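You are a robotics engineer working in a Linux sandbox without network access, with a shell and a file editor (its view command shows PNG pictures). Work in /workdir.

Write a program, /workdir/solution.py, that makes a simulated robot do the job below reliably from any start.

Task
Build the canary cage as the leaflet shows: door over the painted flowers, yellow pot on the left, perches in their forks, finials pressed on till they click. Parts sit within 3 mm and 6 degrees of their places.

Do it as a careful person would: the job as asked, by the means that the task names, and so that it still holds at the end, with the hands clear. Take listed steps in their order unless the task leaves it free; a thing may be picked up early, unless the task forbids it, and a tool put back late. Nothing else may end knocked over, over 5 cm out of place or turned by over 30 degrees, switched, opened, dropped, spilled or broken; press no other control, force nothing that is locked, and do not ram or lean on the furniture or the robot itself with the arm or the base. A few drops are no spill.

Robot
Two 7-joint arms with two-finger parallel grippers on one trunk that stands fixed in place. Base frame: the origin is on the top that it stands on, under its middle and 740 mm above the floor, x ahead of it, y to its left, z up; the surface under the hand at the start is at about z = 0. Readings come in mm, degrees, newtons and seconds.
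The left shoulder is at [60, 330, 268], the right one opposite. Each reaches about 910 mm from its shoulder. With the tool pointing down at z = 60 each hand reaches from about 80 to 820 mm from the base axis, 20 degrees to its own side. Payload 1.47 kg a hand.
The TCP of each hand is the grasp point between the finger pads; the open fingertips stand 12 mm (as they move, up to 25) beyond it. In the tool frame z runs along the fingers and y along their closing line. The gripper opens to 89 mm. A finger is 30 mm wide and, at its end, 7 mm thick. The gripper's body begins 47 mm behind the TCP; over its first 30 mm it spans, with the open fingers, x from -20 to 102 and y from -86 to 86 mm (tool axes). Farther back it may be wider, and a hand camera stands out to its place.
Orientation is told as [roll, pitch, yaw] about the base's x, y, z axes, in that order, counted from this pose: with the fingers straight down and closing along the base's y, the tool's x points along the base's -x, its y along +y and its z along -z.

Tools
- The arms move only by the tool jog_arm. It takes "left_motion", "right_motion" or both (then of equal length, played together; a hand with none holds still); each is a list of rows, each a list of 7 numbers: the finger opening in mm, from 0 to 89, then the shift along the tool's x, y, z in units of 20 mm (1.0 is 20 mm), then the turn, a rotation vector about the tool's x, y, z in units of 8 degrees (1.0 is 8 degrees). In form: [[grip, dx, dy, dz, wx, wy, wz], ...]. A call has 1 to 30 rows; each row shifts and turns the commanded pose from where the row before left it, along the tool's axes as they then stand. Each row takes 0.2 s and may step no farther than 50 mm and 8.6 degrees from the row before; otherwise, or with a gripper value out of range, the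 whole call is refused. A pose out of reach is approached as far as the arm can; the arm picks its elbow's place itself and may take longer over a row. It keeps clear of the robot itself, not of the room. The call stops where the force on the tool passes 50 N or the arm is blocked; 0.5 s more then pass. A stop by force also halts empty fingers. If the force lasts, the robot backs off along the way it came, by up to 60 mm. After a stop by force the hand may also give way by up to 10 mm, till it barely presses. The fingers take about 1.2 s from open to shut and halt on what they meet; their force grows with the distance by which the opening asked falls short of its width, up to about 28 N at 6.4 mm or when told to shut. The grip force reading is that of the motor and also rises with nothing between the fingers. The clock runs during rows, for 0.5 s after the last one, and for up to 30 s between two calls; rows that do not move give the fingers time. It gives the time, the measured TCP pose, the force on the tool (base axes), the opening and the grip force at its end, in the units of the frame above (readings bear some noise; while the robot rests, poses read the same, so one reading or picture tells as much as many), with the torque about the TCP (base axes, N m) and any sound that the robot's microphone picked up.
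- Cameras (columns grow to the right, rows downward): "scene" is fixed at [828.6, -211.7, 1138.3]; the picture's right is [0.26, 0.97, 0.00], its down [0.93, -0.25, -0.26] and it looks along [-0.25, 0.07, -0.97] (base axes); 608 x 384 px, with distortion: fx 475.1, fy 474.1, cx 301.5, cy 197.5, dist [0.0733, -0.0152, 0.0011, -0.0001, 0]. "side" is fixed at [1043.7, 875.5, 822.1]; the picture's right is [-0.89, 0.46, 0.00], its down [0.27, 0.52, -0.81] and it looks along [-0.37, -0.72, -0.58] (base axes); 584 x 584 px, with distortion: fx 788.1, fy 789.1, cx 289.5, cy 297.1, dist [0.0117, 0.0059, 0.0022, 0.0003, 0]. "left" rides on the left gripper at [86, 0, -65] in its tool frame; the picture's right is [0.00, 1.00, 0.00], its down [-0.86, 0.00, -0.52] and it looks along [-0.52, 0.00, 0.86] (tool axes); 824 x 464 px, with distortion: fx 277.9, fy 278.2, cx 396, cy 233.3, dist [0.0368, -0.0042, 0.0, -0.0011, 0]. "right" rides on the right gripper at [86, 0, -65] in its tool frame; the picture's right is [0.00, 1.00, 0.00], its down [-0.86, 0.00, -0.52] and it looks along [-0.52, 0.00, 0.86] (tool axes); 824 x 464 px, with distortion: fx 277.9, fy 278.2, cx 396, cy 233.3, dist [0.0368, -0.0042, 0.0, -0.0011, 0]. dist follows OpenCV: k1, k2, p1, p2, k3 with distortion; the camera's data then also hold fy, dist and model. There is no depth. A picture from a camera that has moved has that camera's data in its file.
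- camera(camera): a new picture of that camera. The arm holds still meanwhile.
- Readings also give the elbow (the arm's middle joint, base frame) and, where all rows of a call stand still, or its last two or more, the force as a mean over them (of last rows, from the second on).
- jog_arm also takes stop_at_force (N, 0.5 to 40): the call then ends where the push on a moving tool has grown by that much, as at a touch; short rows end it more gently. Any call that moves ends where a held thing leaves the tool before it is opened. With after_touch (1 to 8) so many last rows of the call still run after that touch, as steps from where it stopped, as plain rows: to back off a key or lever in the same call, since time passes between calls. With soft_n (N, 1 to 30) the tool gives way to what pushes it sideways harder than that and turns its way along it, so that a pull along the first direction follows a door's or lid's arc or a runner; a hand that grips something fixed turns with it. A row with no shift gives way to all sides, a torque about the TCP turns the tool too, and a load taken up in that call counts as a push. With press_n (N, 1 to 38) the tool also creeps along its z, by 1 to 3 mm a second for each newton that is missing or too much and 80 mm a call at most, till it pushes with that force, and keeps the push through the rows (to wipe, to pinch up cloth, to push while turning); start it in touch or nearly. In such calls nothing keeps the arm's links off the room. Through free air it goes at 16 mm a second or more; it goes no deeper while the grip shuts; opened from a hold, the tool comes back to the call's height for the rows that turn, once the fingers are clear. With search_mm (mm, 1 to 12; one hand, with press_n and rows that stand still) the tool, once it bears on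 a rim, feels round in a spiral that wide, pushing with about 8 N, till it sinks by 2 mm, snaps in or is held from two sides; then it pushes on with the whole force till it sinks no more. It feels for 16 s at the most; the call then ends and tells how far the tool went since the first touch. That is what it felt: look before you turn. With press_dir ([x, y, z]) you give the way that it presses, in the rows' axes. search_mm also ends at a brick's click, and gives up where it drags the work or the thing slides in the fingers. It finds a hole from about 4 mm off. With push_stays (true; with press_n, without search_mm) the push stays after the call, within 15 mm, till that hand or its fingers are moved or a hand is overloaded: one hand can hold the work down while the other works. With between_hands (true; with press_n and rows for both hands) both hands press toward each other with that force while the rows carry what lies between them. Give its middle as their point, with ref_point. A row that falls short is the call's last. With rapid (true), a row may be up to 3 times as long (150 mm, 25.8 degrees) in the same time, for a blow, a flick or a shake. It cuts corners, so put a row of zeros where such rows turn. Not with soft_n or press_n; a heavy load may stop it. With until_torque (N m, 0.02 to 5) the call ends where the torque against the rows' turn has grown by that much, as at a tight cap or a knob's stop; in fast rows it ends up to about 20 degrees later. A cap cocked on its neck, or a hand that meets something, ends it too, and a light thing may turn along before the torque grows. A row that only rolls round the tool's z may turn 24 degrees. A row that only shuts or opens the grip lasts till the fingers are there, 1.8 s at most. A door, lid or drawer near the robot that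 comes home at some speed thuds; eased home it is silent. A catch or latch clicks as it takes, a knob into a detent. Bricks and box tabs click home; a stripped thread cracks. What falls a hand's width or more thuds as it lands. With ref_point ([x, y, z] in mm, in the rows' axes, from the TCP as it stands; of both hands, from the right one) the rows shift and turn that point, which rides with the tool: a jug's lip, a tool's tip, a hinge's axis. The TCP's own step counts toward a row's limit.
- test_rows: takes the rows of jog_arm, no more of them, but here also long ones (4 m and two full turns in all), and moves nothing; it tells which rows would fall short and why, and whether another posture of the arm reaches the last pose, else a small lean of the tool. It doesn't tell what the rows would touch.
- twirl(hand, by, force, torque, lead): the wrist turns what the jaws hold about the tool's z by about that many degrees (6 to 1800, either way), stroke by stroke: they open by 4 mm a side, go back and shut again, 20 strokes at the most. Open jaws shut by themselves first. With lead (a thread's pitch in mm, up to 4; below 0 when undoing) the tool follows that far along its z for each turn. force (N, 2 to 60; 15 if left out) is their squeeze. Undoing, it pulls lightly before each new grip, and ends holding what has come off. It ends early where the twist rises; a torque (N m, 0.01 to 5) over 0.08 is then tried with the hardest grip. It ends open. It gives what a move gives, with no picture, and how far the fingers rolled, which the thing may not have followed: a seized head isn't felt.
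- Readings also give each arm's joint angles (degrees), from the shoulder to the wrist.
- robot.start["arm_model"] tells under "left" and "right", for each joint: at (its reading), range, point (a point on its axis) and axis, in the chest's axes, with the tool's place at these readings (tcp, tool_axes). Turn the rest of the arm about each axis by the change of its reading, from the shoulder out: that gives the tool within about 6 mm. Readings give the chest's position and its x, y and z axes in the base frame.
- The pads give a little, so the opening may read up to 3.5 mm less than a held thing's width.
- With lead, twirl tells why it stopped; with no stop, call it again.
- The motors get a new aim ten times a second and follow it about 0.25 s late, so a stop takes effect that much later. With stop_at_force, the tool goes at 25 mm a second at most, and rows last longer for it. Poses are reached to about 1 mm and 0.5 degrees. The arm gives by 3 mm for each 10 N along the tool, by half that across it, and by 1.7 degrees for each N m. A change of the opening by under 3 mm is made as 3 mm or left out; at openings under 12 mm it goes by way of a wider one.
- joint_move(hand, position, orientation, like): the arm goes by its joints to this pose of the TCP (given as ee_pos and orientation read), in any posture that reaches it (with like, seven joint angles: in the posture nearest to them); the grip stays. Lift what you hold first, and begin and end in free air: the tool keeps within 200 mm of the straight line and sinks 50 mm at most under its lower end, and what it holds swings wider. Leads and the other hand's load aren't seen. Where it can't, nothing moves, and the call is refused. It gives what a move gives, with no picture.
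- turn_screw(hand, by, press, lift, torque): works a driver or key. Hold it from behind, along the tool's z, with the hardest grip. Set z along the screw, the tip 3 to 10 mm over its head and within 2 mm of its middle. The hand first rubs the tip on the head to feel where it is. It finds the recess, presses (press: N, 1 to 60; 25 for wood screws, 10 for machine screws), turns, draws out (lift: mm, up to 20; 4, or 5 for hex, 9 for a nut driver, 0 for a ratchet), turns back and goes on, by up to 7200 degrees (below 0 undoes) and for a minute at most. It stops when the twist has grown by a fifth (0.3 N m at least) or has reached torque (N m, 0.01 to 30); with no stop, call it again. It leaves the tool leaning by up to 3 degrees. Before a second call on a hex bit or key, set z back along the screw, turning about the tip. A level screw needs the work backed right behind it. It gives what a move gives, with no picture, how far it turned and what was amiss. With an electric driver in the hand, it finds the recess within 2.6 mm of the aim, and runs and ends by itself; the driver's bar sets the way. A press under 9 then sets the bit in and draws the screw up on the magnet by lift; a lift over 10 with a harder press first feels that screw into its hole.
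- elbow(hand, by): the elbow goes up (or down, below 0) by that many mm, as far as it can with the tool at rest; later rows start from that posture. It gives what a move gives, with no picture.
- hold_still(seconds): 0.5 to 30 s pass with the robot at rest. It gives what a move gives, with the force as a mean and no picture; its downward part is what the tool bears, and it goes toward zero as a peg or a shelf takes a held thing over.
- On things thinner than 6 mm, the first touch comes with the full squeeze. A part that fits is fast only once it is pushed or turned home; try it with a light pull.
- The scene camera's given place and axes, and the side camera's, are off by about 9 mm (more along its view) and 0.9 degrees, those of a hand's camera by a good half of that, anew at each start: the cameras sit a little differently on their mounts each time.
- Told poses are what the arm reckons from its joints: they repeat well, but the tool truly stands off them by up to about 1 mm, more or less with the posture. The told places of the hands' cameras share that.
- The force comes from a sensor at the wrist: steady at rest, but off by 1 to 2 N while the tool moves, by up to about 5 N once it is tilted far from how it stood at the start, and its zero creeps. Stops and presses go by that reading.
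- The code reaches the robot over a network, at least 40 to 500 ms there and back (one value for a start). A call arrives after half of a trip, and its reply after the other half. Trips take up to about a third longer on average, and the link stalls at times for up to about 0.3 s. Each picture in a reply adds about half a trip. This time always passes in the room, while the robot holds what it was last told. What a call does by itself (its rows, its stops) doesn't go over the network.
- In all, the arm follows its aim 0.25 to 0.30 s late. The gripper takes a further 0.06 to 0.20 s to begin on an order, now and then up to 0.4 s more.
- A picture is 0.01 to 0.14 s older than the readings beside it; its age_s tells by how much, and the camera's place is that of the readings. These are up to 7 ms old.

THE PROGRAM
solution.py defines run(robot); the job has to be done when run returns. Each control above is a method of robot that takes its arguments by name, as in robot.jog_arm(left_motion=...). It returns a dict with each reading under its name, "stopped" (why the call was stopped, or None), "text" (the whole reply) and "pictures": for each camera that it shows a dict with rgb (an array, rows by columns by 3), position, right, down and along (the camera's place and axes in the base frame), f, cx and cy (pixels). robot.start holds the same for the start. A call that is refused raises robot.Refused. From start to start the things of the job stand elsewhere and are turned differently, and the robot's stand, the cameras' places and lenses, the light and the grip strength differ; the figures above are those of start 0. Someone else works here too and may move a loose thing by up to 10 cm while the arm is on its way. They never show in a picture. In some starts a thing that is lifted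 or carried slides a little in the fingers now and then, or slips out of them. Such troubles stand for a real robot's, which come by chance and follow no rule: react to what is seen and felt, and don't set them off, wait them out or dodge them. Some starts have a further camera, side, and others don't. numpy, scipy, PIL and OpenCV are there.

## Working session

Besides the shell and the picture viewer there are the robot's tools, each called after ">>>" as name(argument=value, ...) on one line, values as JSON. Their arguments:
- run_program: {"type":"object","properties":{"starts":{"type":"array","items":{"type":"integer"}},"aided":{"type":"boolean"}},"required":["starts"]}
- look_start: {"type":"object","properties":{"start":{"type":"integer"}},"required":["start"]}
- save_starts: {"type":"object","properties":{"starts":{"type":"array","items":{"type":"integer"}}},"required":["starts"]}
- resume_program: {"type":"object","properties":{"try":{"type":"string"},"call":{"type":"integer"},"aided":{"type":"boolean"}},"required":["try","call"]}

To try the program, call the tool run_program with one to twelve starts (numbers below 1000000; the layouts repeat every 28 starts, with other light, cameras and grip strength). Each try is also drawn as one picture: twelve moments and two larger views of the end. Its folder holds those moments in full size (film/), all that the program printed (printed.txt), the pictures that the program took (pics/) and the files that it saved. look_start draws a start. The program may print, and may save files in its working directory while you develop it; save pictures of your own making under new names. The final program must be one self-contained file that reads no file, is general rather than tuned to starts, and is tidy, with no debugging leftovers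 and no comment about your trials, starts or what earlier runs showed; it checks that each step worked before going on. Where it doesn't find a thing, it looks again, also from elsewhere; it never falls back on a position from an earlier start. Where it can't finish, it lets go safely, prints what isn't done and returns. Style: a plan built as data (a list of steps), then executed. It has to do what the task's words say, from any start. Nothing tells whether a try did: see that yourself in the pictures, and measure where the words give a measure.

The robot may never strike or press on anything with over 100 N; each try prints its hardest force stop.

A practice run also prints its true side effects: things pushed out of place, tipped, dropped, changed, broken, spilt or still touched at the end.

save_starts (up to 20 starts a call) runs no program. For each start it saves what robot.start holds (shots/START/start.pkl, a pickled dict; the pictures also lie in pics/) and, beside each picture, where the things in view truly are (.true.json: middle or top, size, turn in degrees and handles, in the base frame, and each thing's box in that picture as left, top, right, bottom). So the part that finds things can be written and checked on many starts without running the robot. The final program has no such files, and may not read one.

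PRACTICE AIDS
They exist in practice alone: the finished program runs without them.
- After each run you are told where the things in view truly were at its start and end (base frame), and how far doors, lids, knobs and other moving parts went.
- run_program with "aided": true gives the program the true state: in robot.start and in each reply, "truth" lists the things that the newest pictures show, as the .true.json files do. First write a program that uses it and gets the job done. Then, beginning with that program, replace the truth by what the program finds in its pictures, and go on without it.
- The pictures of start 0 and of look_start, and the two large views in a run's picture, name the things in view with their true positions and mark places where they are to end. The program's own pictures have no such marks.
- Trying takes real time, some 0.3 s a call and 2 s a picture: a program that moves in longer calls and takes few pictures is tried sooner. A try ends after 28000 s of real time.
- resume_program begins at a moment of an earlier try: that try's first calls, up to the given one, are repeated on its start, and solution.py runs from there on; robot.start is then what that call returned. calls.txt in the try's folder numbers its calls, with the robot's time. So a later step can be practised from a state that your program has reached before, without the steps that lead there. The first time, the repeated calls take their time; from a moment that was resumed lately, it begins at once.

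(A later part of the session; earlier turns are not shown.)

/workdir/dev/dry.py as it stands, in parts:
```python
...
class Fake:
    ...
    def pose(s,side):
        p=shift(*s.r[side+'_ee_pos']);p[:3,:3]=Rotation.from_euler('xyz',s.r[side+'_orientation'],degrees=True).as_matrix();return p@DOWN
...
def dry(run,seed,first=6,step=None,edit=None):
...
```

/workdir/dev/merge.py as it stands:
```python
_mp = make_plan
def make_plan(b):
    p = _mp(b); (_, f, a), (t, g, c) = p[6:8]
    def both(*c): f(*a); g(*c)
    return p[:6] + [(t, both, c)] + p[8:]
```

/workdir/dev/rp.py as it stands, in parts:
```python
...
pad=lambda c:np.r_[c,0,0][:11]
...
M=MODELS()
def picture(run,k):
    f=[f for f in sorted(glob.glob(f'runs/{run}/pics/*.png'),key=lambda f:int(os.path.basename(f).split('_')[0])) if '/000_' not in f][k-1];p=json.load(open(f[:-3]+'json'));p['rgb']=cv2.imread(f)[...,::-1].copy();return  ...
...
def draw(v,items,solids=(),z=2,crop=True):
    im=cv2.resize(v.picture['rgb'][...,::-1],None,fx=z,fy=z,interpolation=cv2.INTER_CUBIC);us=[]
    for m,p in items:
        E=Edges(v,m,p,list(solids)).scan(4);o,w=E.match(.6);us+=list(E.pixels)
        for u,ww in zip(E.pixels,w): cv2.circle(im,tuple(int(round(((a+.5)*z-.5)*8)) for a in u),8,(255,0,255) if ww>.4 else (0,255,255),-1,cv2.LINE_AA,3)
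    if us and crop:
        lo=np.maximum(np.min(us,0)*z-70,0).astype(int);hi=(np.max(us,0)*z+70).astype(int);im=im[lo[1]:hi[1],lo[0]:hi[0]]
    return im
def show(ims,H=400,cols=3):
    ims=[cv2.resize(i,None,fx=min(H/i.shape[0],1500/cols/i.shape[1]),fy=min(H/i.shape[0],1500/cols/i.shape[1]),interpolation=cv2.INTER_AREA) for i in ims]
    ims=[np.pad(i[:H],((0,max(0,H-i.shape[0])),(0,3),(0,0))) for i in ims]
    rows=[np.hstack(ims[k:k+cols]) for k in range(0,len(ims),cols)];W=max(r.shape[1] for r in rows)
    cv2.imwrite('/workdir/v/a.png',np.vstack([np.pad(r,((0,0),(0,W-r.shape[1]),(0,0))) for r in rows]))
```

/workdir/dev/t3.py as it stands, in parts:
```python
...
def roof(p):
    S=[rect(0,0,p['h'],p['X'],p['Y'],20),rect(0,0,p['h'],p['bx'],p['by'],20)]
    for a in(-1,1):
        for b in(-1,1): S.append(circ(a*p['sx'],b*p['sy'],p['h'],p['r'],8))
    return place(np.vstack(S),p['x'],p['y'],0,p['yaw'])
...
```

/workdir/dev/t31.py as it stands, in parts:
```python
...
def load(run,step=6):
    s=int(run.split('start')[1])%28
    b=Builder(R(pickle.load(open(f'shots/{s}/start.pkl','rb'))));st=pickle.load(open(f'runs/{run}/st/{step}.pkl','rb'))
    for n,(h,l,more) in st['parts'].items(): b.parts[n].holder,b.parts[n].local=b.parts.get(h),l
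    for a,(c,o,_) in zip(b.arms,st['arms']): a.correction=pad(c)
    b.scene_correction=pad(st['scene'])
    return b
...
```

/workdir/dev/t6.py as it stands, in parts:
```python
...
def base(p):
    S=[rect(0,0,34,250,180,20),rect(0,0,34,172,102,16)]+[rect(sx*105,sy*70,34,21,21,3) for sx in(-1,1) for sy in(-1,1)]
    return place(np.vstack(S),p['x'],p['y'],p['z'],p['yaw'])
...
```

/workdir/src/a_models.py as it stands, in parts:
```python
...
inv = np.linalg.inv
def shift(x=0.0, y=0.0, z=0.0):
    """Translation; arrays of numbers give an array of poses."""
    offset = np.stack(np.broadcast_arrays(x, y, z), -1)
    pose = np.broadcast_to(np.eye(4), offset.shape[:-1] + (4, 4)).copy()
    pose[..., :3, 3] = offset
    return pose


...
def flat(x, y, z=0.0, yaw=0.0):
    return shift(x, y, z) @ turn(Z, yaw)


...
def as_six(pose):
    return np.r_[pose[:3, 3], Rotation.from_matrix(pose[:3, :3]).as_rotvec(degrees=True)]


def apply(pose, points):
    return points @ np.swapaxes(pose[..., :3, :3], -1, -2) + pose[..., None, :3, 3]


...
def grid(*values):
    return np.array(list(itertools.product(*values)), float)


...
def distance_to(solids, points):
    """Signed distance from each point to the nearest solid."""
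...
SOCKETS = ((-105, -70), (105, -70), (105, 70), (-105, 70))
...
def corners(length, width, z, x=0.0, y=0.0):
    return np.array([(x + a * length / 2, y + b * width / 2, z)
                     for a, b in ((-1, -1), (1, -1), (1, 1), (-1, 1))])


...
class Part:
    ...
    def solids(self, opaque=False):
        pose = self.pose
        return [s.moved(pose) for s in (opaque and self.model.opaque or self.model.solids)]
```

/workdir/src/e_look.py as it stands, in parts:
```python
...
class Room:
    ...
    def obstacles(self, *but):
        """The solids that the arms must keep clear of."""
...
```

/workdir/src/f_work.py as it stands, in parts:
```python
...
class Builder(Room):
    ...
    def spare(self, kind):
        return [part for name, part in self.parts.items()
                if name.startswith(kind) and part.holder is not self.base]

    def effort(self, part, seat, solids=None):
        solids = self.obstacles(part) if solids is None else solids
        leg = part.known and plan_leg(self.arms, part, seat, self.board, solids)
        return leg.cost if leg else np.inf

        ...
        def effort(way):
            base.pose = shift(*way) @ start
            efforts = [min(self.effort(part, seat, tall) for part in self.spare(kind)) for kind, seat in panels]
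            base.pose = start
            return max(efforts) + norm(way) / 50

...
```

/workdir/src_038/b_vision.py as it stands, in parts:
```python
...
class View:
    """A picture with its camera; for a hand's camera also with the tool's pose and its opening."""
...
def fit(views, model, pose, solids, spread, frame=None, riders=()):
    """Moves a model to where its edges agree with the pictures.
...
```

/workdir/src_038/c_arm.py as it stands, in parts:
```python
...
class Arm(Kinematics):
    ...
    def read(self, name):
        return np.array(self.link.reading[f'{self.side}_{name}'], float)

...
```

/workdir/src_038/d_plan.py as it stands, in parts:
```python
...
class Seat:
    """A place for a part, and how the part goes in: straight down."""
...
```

View /workdir/v/a.png

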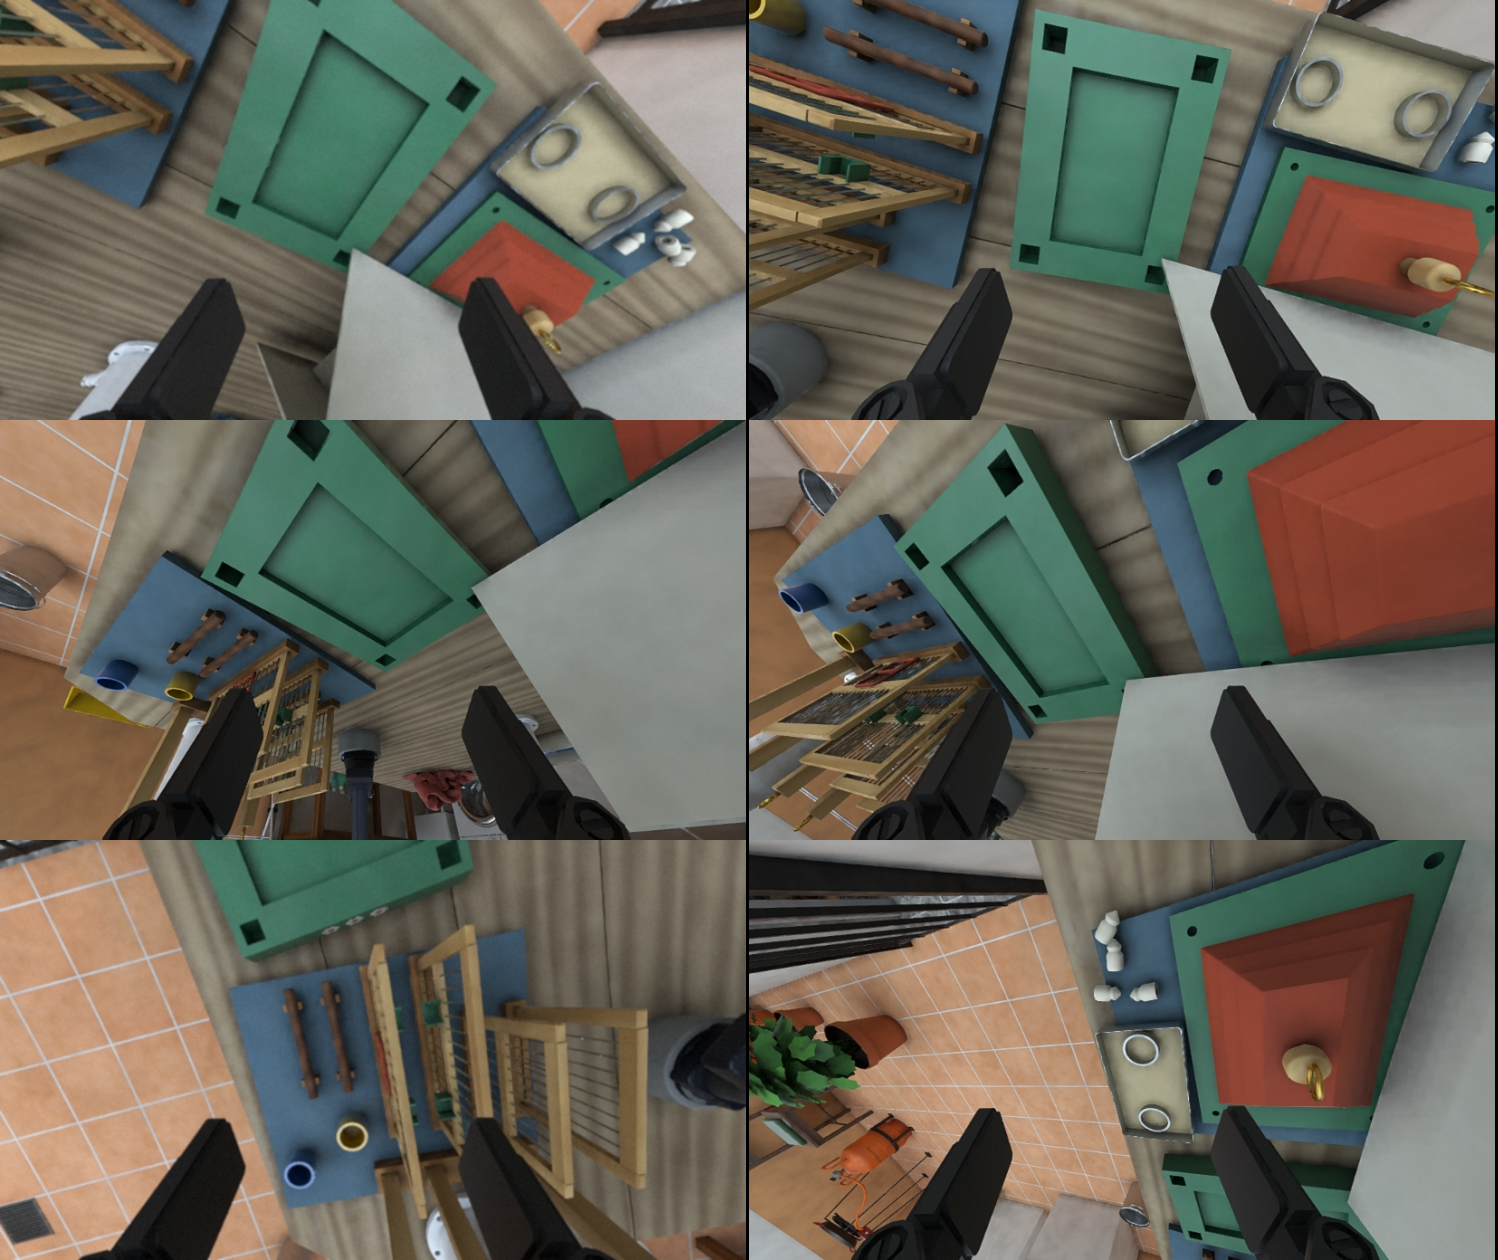

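```bash
cd /workdir && cat > dev/t76.py <<'E'
exec(open('/workdir/dev/dry.py').read())
b=dry('034_start57',0,6,6)
lf=b.parts['leaflet'];base=b.base;roof=b.parts['roof']
print('base',base.pose[:3,3],np.degrees(np.arctan2(base.pose[1,0],base.pose[0,0])))
print('leaflet foot corners in base frame',apply(inv(base.pose)@lf.pose,corners(421,189,0,y=94.5)))
print('roof gap at start',distance_to(lf.solids(opaque=True),apply(roof.pose,roof.model.skin)).min(),[distance_to(lf.solids(opaque=True),apply(shift(z=z)@roof.pose,roof.model.skin)).min().round() for z in range(0,260,25)])
print('foot corners in roof frame',apply(inv(roof.pose)@lf.pose,corners(421,189,0,y=94.5)))
start=base.pose
others=b.obstacles(base);skin=apply(start,base.model.skin)
for dx,dy in grid((-42,-25,0,25,42),(-42,-25,0,25)):
    if np.hypot(dx,dy)>49: continue
    base.pose=start@shift(dx,dy);way=(base.pose-start)[:3,3]
    e=[min(b.effort(p,Seat(base,flat(*SOCKETS[i],10,90*i),24,38),b.obstacles(p)) for p in b.spare('post')[:1]) for i in range(4)]
    print(dx,dy,way,'free %.0f'%distance_to(others,skin+way).min(),'posts',np.array(e),'roof gap %.0f'%min(distance_to(lf.solids(opaque=True),apply(base.pose@shift(z=175+z),roof.model.skin)).min() for z in (0,15,30)))
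E
python dev/t76.py
```

```text
034_start57 L1 0  0calls 0s
base [475.5  -3.8   0.2] -130.65862336623675
leaflet foot corners in base frame [[178.6 489.9 200.6]
 [119.2  73.1 202.5]
 [ 77.7  78.1  18.2]
 [137.1 494.9  16.3]]
roof gap at start -1.4042976 [np.float32(-1.0), np.float32(-1.0), np.float32(-1.0), np.float32(-1.0), np.float32(-1.0), np.float32(-1.0), np.float32(1.0), np.float32(6.0), np.float32(15.0), np.float32(38.0), np.float32(62.0)]
foot corners in roof frame [[-202.7  129.2  187.4]
 [ 216.2   87.1  189.1]
 [ 212.8   45.7    4.7]
 [-206.1   87.8    3. ]]
-42.0 -25.0 [ 8.4 48.2 -0.1] free -3 posts [3.5 3.2 3.1 3.6] roof gap 34
-42.0 0.0 [27.4 31.9 -0.1] free -4 posts [3.6 3.1 3.1 3.6] roof gap 32
-42.0 25.0 [46.3 15.6  0. ] free -5 posts [3.7 3.1 3.1 3.6] roof gap 32
-25.0 -42.0 [-15.6  46.3  -0.1] free -3 posts [3.1 3.2 3.1 3.3] roof gap 33
-25.0 -25.0 [-2.7 35.3 -0.1] free -2 posts [3.1 3.1 3.1 3.4] roof gap 20
-25.0 0.0 [16.3 19.  -0. ] free -1 posts [3.2 3.1 3.1 3.6] roof gap 16
-25.0 25.0 [35.3  2.7  0. ] free -5 posts [3.2 3.1 3.1 3.6] roof gap 16
0.0 -42.0 [-31.9  27.4  -0.1] free -3 posts [3.1 3.2 3.1 3.1] roof gap 27
0.0 -25.0 [-19.   16.3  -0.1] free 1 posts [3.1 3.1 3.3 3.1] roof gap 11
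0.0 0.0 [0. 0. 0.] free -1 posts [3.1 3.1 inf 3.1] roof gap -1
0.0 25.0 [ 19.  -16.3   0.1] free -3 posts [3.1 3.1 inf 3.1] roof gap -1
25.0 -42.0 [-48.2   8.4  -0.1] free -3 posts [3.1 3.2 3.1 3.1] roof gap 24
25.0 -25.0 [-35.3  -2.7  -0. ] free 5 posts [3.1 3.1 4.1 3.1] roof gap 7
25.0 0.0 [-16.3 -19.    0. ] free -2 posts [3.1 3.1 inf 3.1] roof gap -0
25.0 25.0 [  2.7 -35.3   0.1] free -2 posts [3.1 3.1 inf 3.1] roof gap -1
42.0 -25.0 [-46.3 -15.6  -0. ] free 8 posts [3.1 3.1 inf 3.1] roof gap 6
42.0 0.0 [-27.4 -31.9   0.1] free -5 posts [3.1 3.1 inf 3.1] roof gap -1
42.0 25.0 [ -8.4 -48.2   0.1] free -4 posts [3.1 3.1 inf 3.1] roof gap -1
```

```bash
cd /workdir && cat dev/pn.py; cat > dev/t77.py <<'E'
exec(open('/workdir/dev/rp.py').read())
run='034_start57'
st=pickle.load(open(f'runs/{run}/st/6.pkl','rb'))
P={n:l for n,(h,l,m) in st['parts'].items() if h is None}
calls=[int(l.split()[0]) for l in open(f'runs/{run}/calls.txt') if 'camera' in l]
files=[f for f in sorted(glob.glob(f'runs/{run}/pics/*.png'),key=lambda f:int(os.path.basename(f).split('_')[0])) if '/000_' not in f]
views=[];ims=[]
for k,f in enumerate(files[:22]):
    side=f.split('_')[-1][:-4]
    c=st['scene'] if side=='scene' else st['arms'][side=='right'][0]
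    v=View(picture(run,k+1),pad(c));v.k=k;v.side=side;views.append(v)
m=M['leaflet']
sel=[v for v in views if v.side!='scene']
f=fit(sel,m,P['leaflet'],[],(10,10,10,3,3,3));print(f.support,f.count,as_six(inv(P['leaflet'])@f.pose))
for v in [views[i] for i in (1,3,7,10,13,14,17,19)]: ims.append(draw(v,[(m,f.pose)],z=1,crop=False))
show(ims,400,2)
print(apply(inv(P['base'])@f.pose,corners(421,189,0,y=94.5)));print(apply(inv(P['roof'])@f.pose,corners(421,189,0,y=94.5)))
E
python dev/t77.py; cat shots/1/pics/*scene.true.json 2>/dev/null | head -c 1500; ls shots/1 shots/1/pics
```

```text
# helpers: views by call number from a run (tool pose etc. from logs is not needed: camera data is in json)
exec(open('/workdir/dev/t31.py').read().split("if __name__")[0])
def pics(run):
    fs=[f for f in sorted(glob.glob(f'runs/{run}/pics/*.png'),key=lambda f:int(os.path.basename(f).split('_')[0])) if '/000_' not in f]
    calls=[l for l in open(f'runs/{run}/calls.txt') if 'camera' in l]
    return {int(re.match(r'\s*(\d+)',l)[1]):f for l,f in zip(calls,fs)}
def vw(b,run,n):
    f=pics(run)[n];p=json.load(open(f[:-3]+'json'));p['rgb']=cv2.imread(f)[...,::-1].copy();p['n']=n
    side=f.split('_')[-1][:-4]
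    if side=='scene': return View(p,b.scene_correction)
    a=b.arms[side=='right'];v=View(p,a.correction);return View(p,a.correction,v.told@inv(EYE),float(os.environ.get('OP',30)))
0.4454304276894266 234 [  0.79 -12.86  -0.01  -0.81  -0.31  -2.15]
[[178.39 488.96 205.69]
 [124.82  71.72 222.46]
 [ 79.78  70.13  38.91]
 [133.35 487.37  22.15]]
[[-201.77  129.04  192.51]
 [ 217.34   92.7   209.05]
 [ 220.71   48.06   25.43]
 [-198.39   84.39    8.89]]
{"time_s": 0.0, "things": [{"name": "cage base", "centre": [475.0, -3.0, 17.0], "size": [250.0, 180.0, 34.0], "yaw": -131.0, "tilt": 0, "foot_top_z": [0.0, 34.0], "box": [210, 125, 336, 245]}, {"name": "floor tray", "centre": [726.0, -75.0, 23.0], "size": [170.0, 100.0, 18.0], "yaw": 134.0, "tilt": 0, "foot_top_z": [14.0, 32.0], "box": [279, 70, 355, 130]}, {"name": "cage roof", "centre": [671.0, -223.0, 65.0], "size": [244.0, 174.0, 101.0], "yaw": 137.0, "tilt": 0, "foot_top_z": [14.0, 115.0], "box": [313, 78, 420, 157]}, {"name": "corner post", "centre": [90.0, 193.0, 106.0], "size": [20.0, 20.0, 184.0], "yaw": 130.0, "tilt": 0, "foot_top_z": [14.0, 198.0], "box": [118, 310, 155, 339]}, {"name": "corner post", "centre": [132.0, 229.0, 106.0], "size": [20.0, 20.0, 184.0], "yaw": 130.0, "tilt": 0, "foot_top_z": [14.0, 198.0], "box": [106, 285, 143, 316]}, {"name": "corner post", "centre": [173.0, 265.0, 106.0], "size": [20.0, 20.0, 184.0], "yaw": 130.0, "tilt": 0, "foot_top_z": [14.0, 198.0], "box": [94, 261, 132, 294]}, {"name": "corner post", "centre": [215.0, 300.0, 106.0], "size": [20.0, 20.0, 184.0], "yaw": 130.0, "tilt": 0, "foot_top_z": [14.0, 198.0], "box": [84, 238, 122, 272]}, {"name": "door panel", "centre": [299.0, 164.0, 84.0], "size": [197.0, 24.0, 140.0], "yaw": 130.0, "tilt": 0, "foot_top_z": [14.0, 154.0], "box":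 [127, 193, 224, 260]}, {"name": "back panel", "centre": [266.0, 136.0, 84.0], "size": [197.0, 20.0, 140.0], "yaw": -50.0, "tilt": 0, "foot_top_z": [shots/1:
pics
start.pkl

shots/1/pics:
000_left.json
000_left.png
000_left.true.json
000_right.json
000_right.png
000_right.true.json
000_scene.json
000_scene.png
000_scene.true.json
000_side.json
000_side.png
000_side.true.json
```

View /workdir/v/a.png

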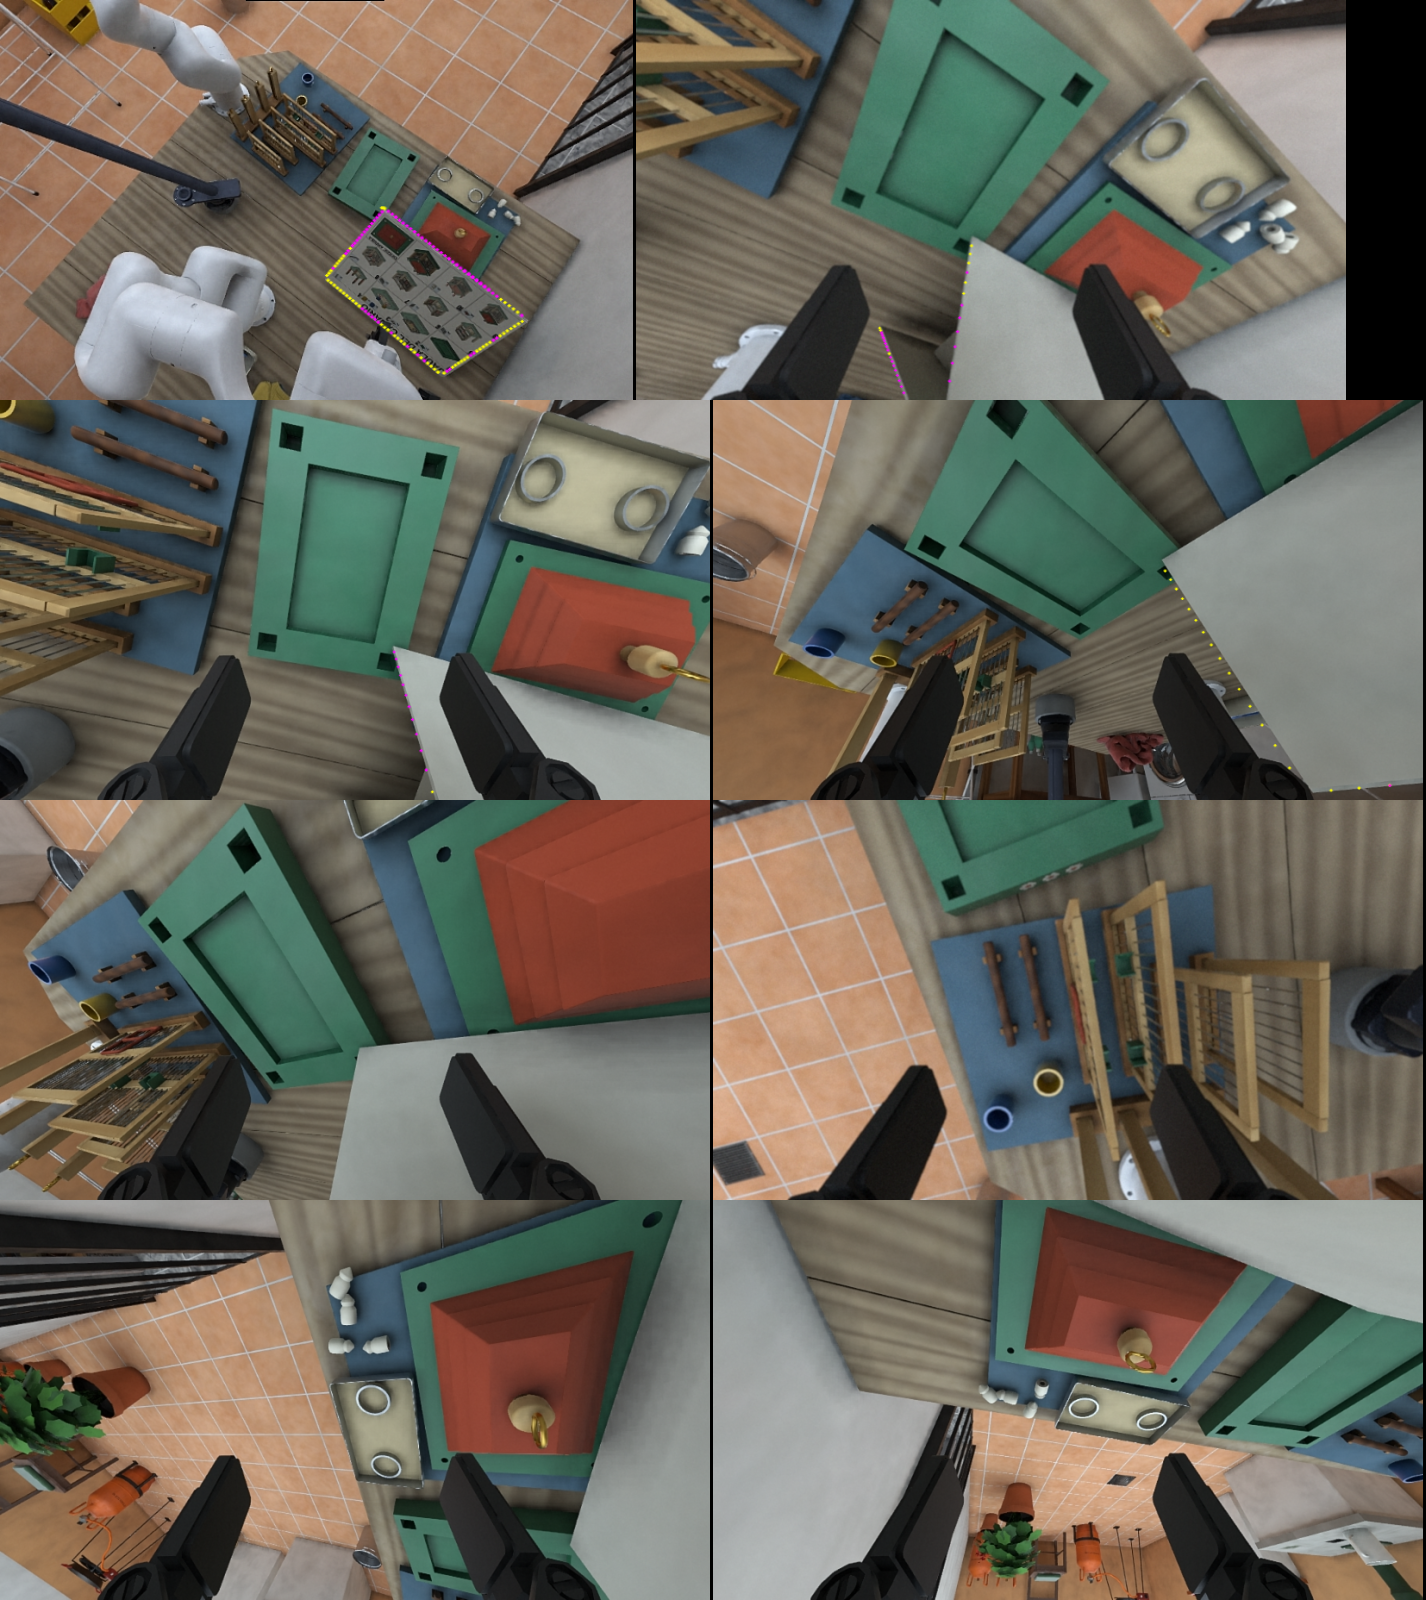

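```bash
cd /workdir; python - <<'E'
import cv2,json,numpy as np,glob
ims=[cv2.imread(f'shots/1/pics/000_{c}.png') for c in('scene','side','right')]
ims+= [cv2.imread(sorted(glob.glob('runs/034_start57/pics/00[12]_scene.png'))[0])]
ims=[cv2.resize(i,(int(i.shape[1]*440/i.shape[0]),440)) for i in ims]
r=[np.hstack(ims[:2]),np.hstack(ims[2:])];W=max(x.shape[1] for x in r)
cv2.imwrite('v/a.png',np.vstack([np.pad(x,((0,0),(0,W-x.shape[1]),(0,0))) for x in r]))
for c in('scene','side','right','left'):
    print(c,[(t['name'],t['centre'],t['yaw'],t['tilt']) for t in json.load(open(f'shots/1/pics/000_{c}.true.json'))['things'] if t['name'] not in('corner post','end panel','perch')])
import pickle;s=pickle.load(open('shots/1/start.pkl','rb'));print(s['right_ee_pos'],s['right_elbow'],s['right_contact_force'],s['left_ee_pos'])
E
head -8 runs/034_start57/log.txt
```

```text
== 0 arms out of the view  call 0  real 0
   #1 t1 jog l3 [381.5 261.3 430. ] w88.8 F[ 0.2  0.1 -0.1] j3=-25   
   #2 t5 joi l [319.9 460.  429.8] w88.8 F[-0.2 -0.1  0.1] j3=-2   
   #3 t7 jog r4 [ 386.5 -560.8  429.2] w88.8 F[ 0.1 -0.2 -0.2] j3=6   
   #4 t11 joi r [ 319.7 -460.1  430.1] w88.8 F[ 0.1 -0.2  0. ] j3=-1   
== 1 base and kit found  call 4  real 8
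  fit find_big_things<run roof pics[5] sup 0.43 n188 d[-7.5 -4.3  0.1 -0.1 -0.1  0.6] -> (699.8 -241.1 0.1|136.9|[-0.0, 0.0, 1.0]) 0.1s 
  fit find_big_things<run base pics[5] sup 0.79 n248 d[-2.1 -4.8  0.4  0.2 -0.2  5.3] -> (494.3 -18.9 0.4|49.1|[-0.0, -0.0, 1.0]) 0.1s Traceback (most recent call last):
  File "<stdin>", line 3, in <module>
IndexError: list index out of range
```

View /workdir/v/a.png

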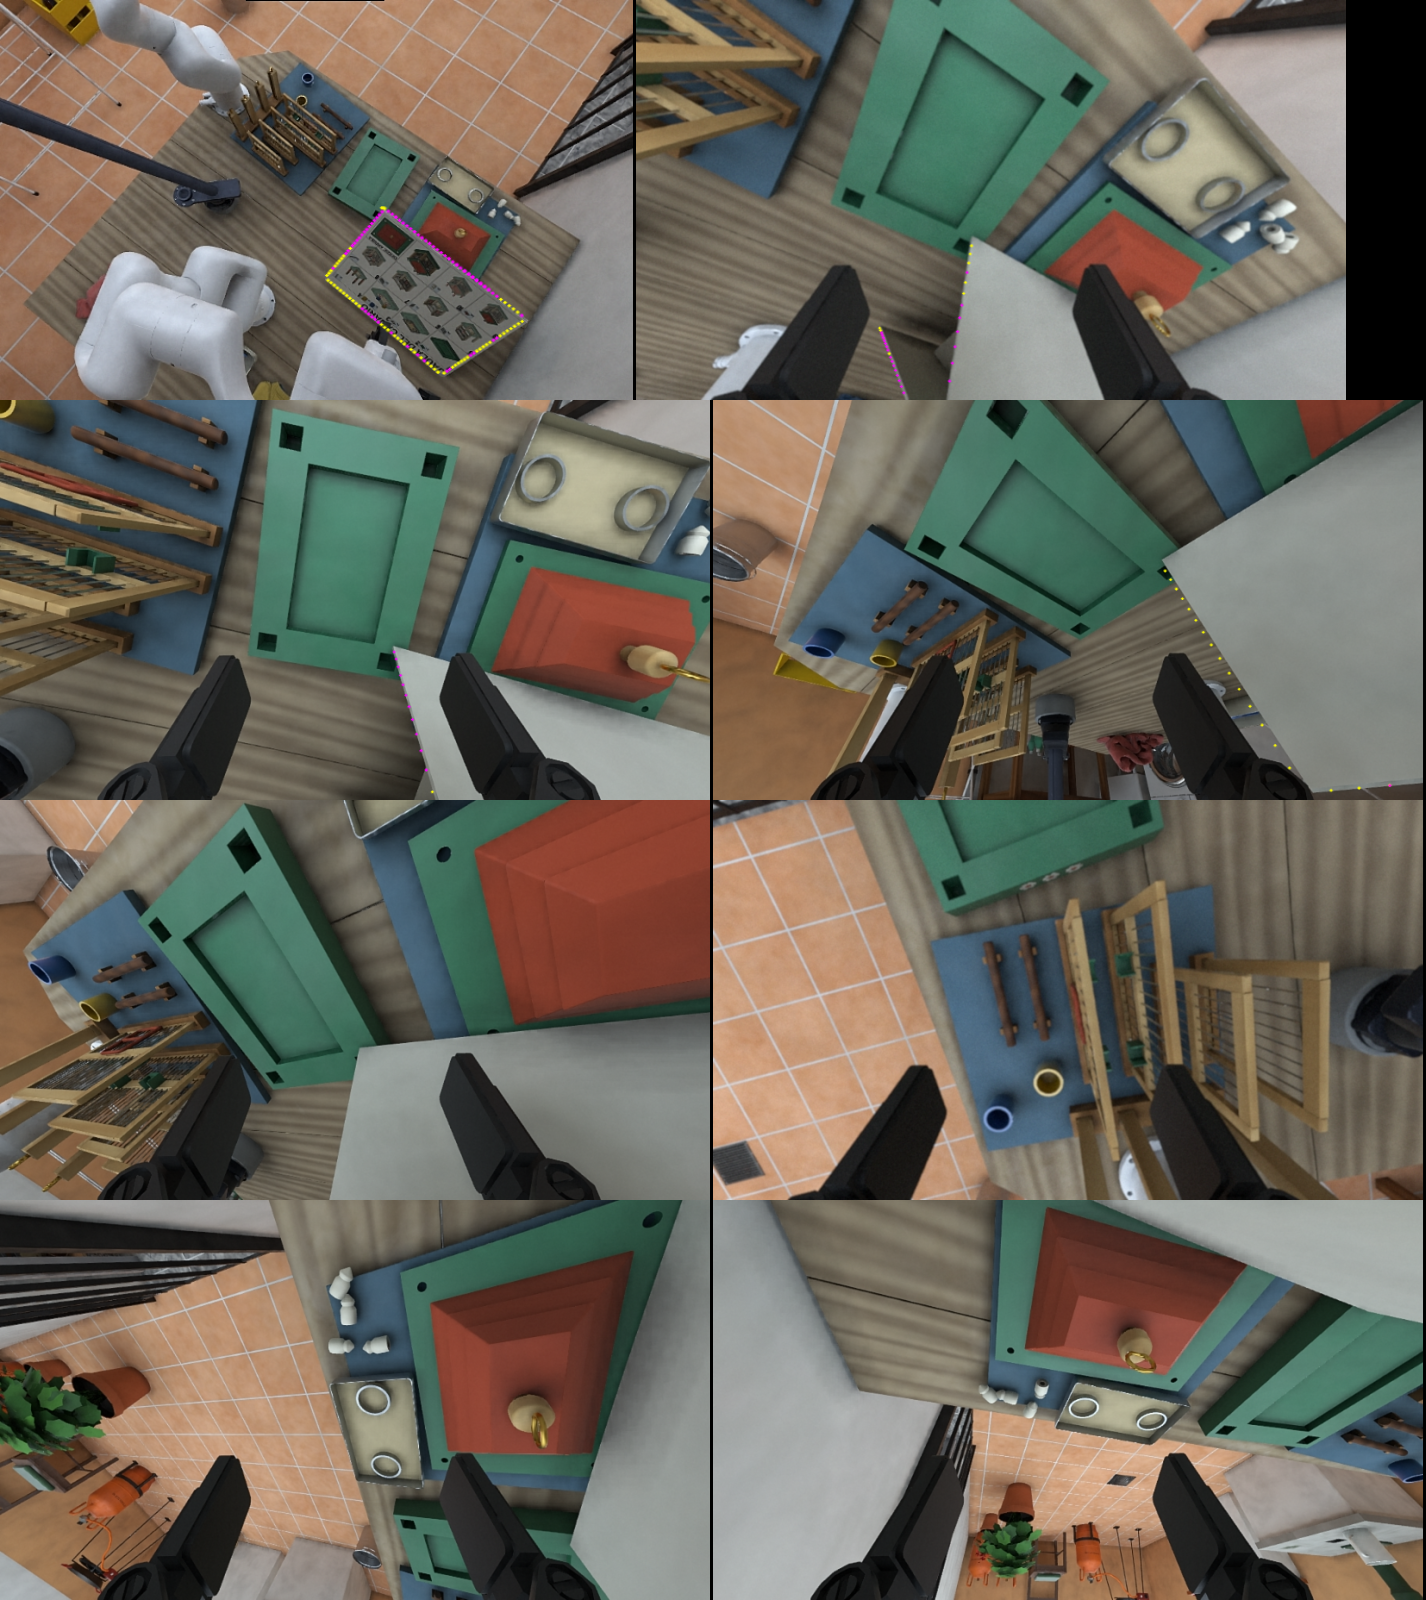

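```bash
cd /workdir && ls && wc -l src/* && cat build.sh
```

```text
build.sh
dev
pics
runs
shots
solution.py
src
src_034
src_038
start0
v
   634 src/a_models.py
   471 src/b_vision.py
   281 src/c_arm.py
   292 src/d_plan.py
   303 src/e_look.py
   533 src/f_work.py
  2514 total
#!/bin/bash
# usage: build.sh final | build.sh dev [last step] | build.sh resume RUNDIR STEP [last step]
cd /workdir
cat src/*.py > solution.py
if [ "$1" = dev ]; then cat dev/z_log.py >> solution.py; echo "_RESUME=None;_LAST=${2:-None};_OVERLAYS=${OV:-1};_DROPS=${DROPS:-dict()};_SKIP=${SKIP:-()}" >> solution.py; fi
if [ "$1" = resume ]; then cat dev/z_log.py >> solution.py; python -c "
import pickle,sys
b=open('runs/$2/st/$3.pkl','rb').read();print('_RESUME=',b,';_LAST=${4:-None};_OVERLAYS=1;_DROPS=${DROPS:-dict()};_SKIP=${SKIP:-()}');print('resume at call',pickle.loads(b)['n'],file=sys.stderr)" >> solution.py; fi
python -c "exec(open('/workdir/solution.py').read().replace(\"open('log.txt', 'w')\",'None').replace(\"open('fits.pkl', 'wb')\",'None'))"
```

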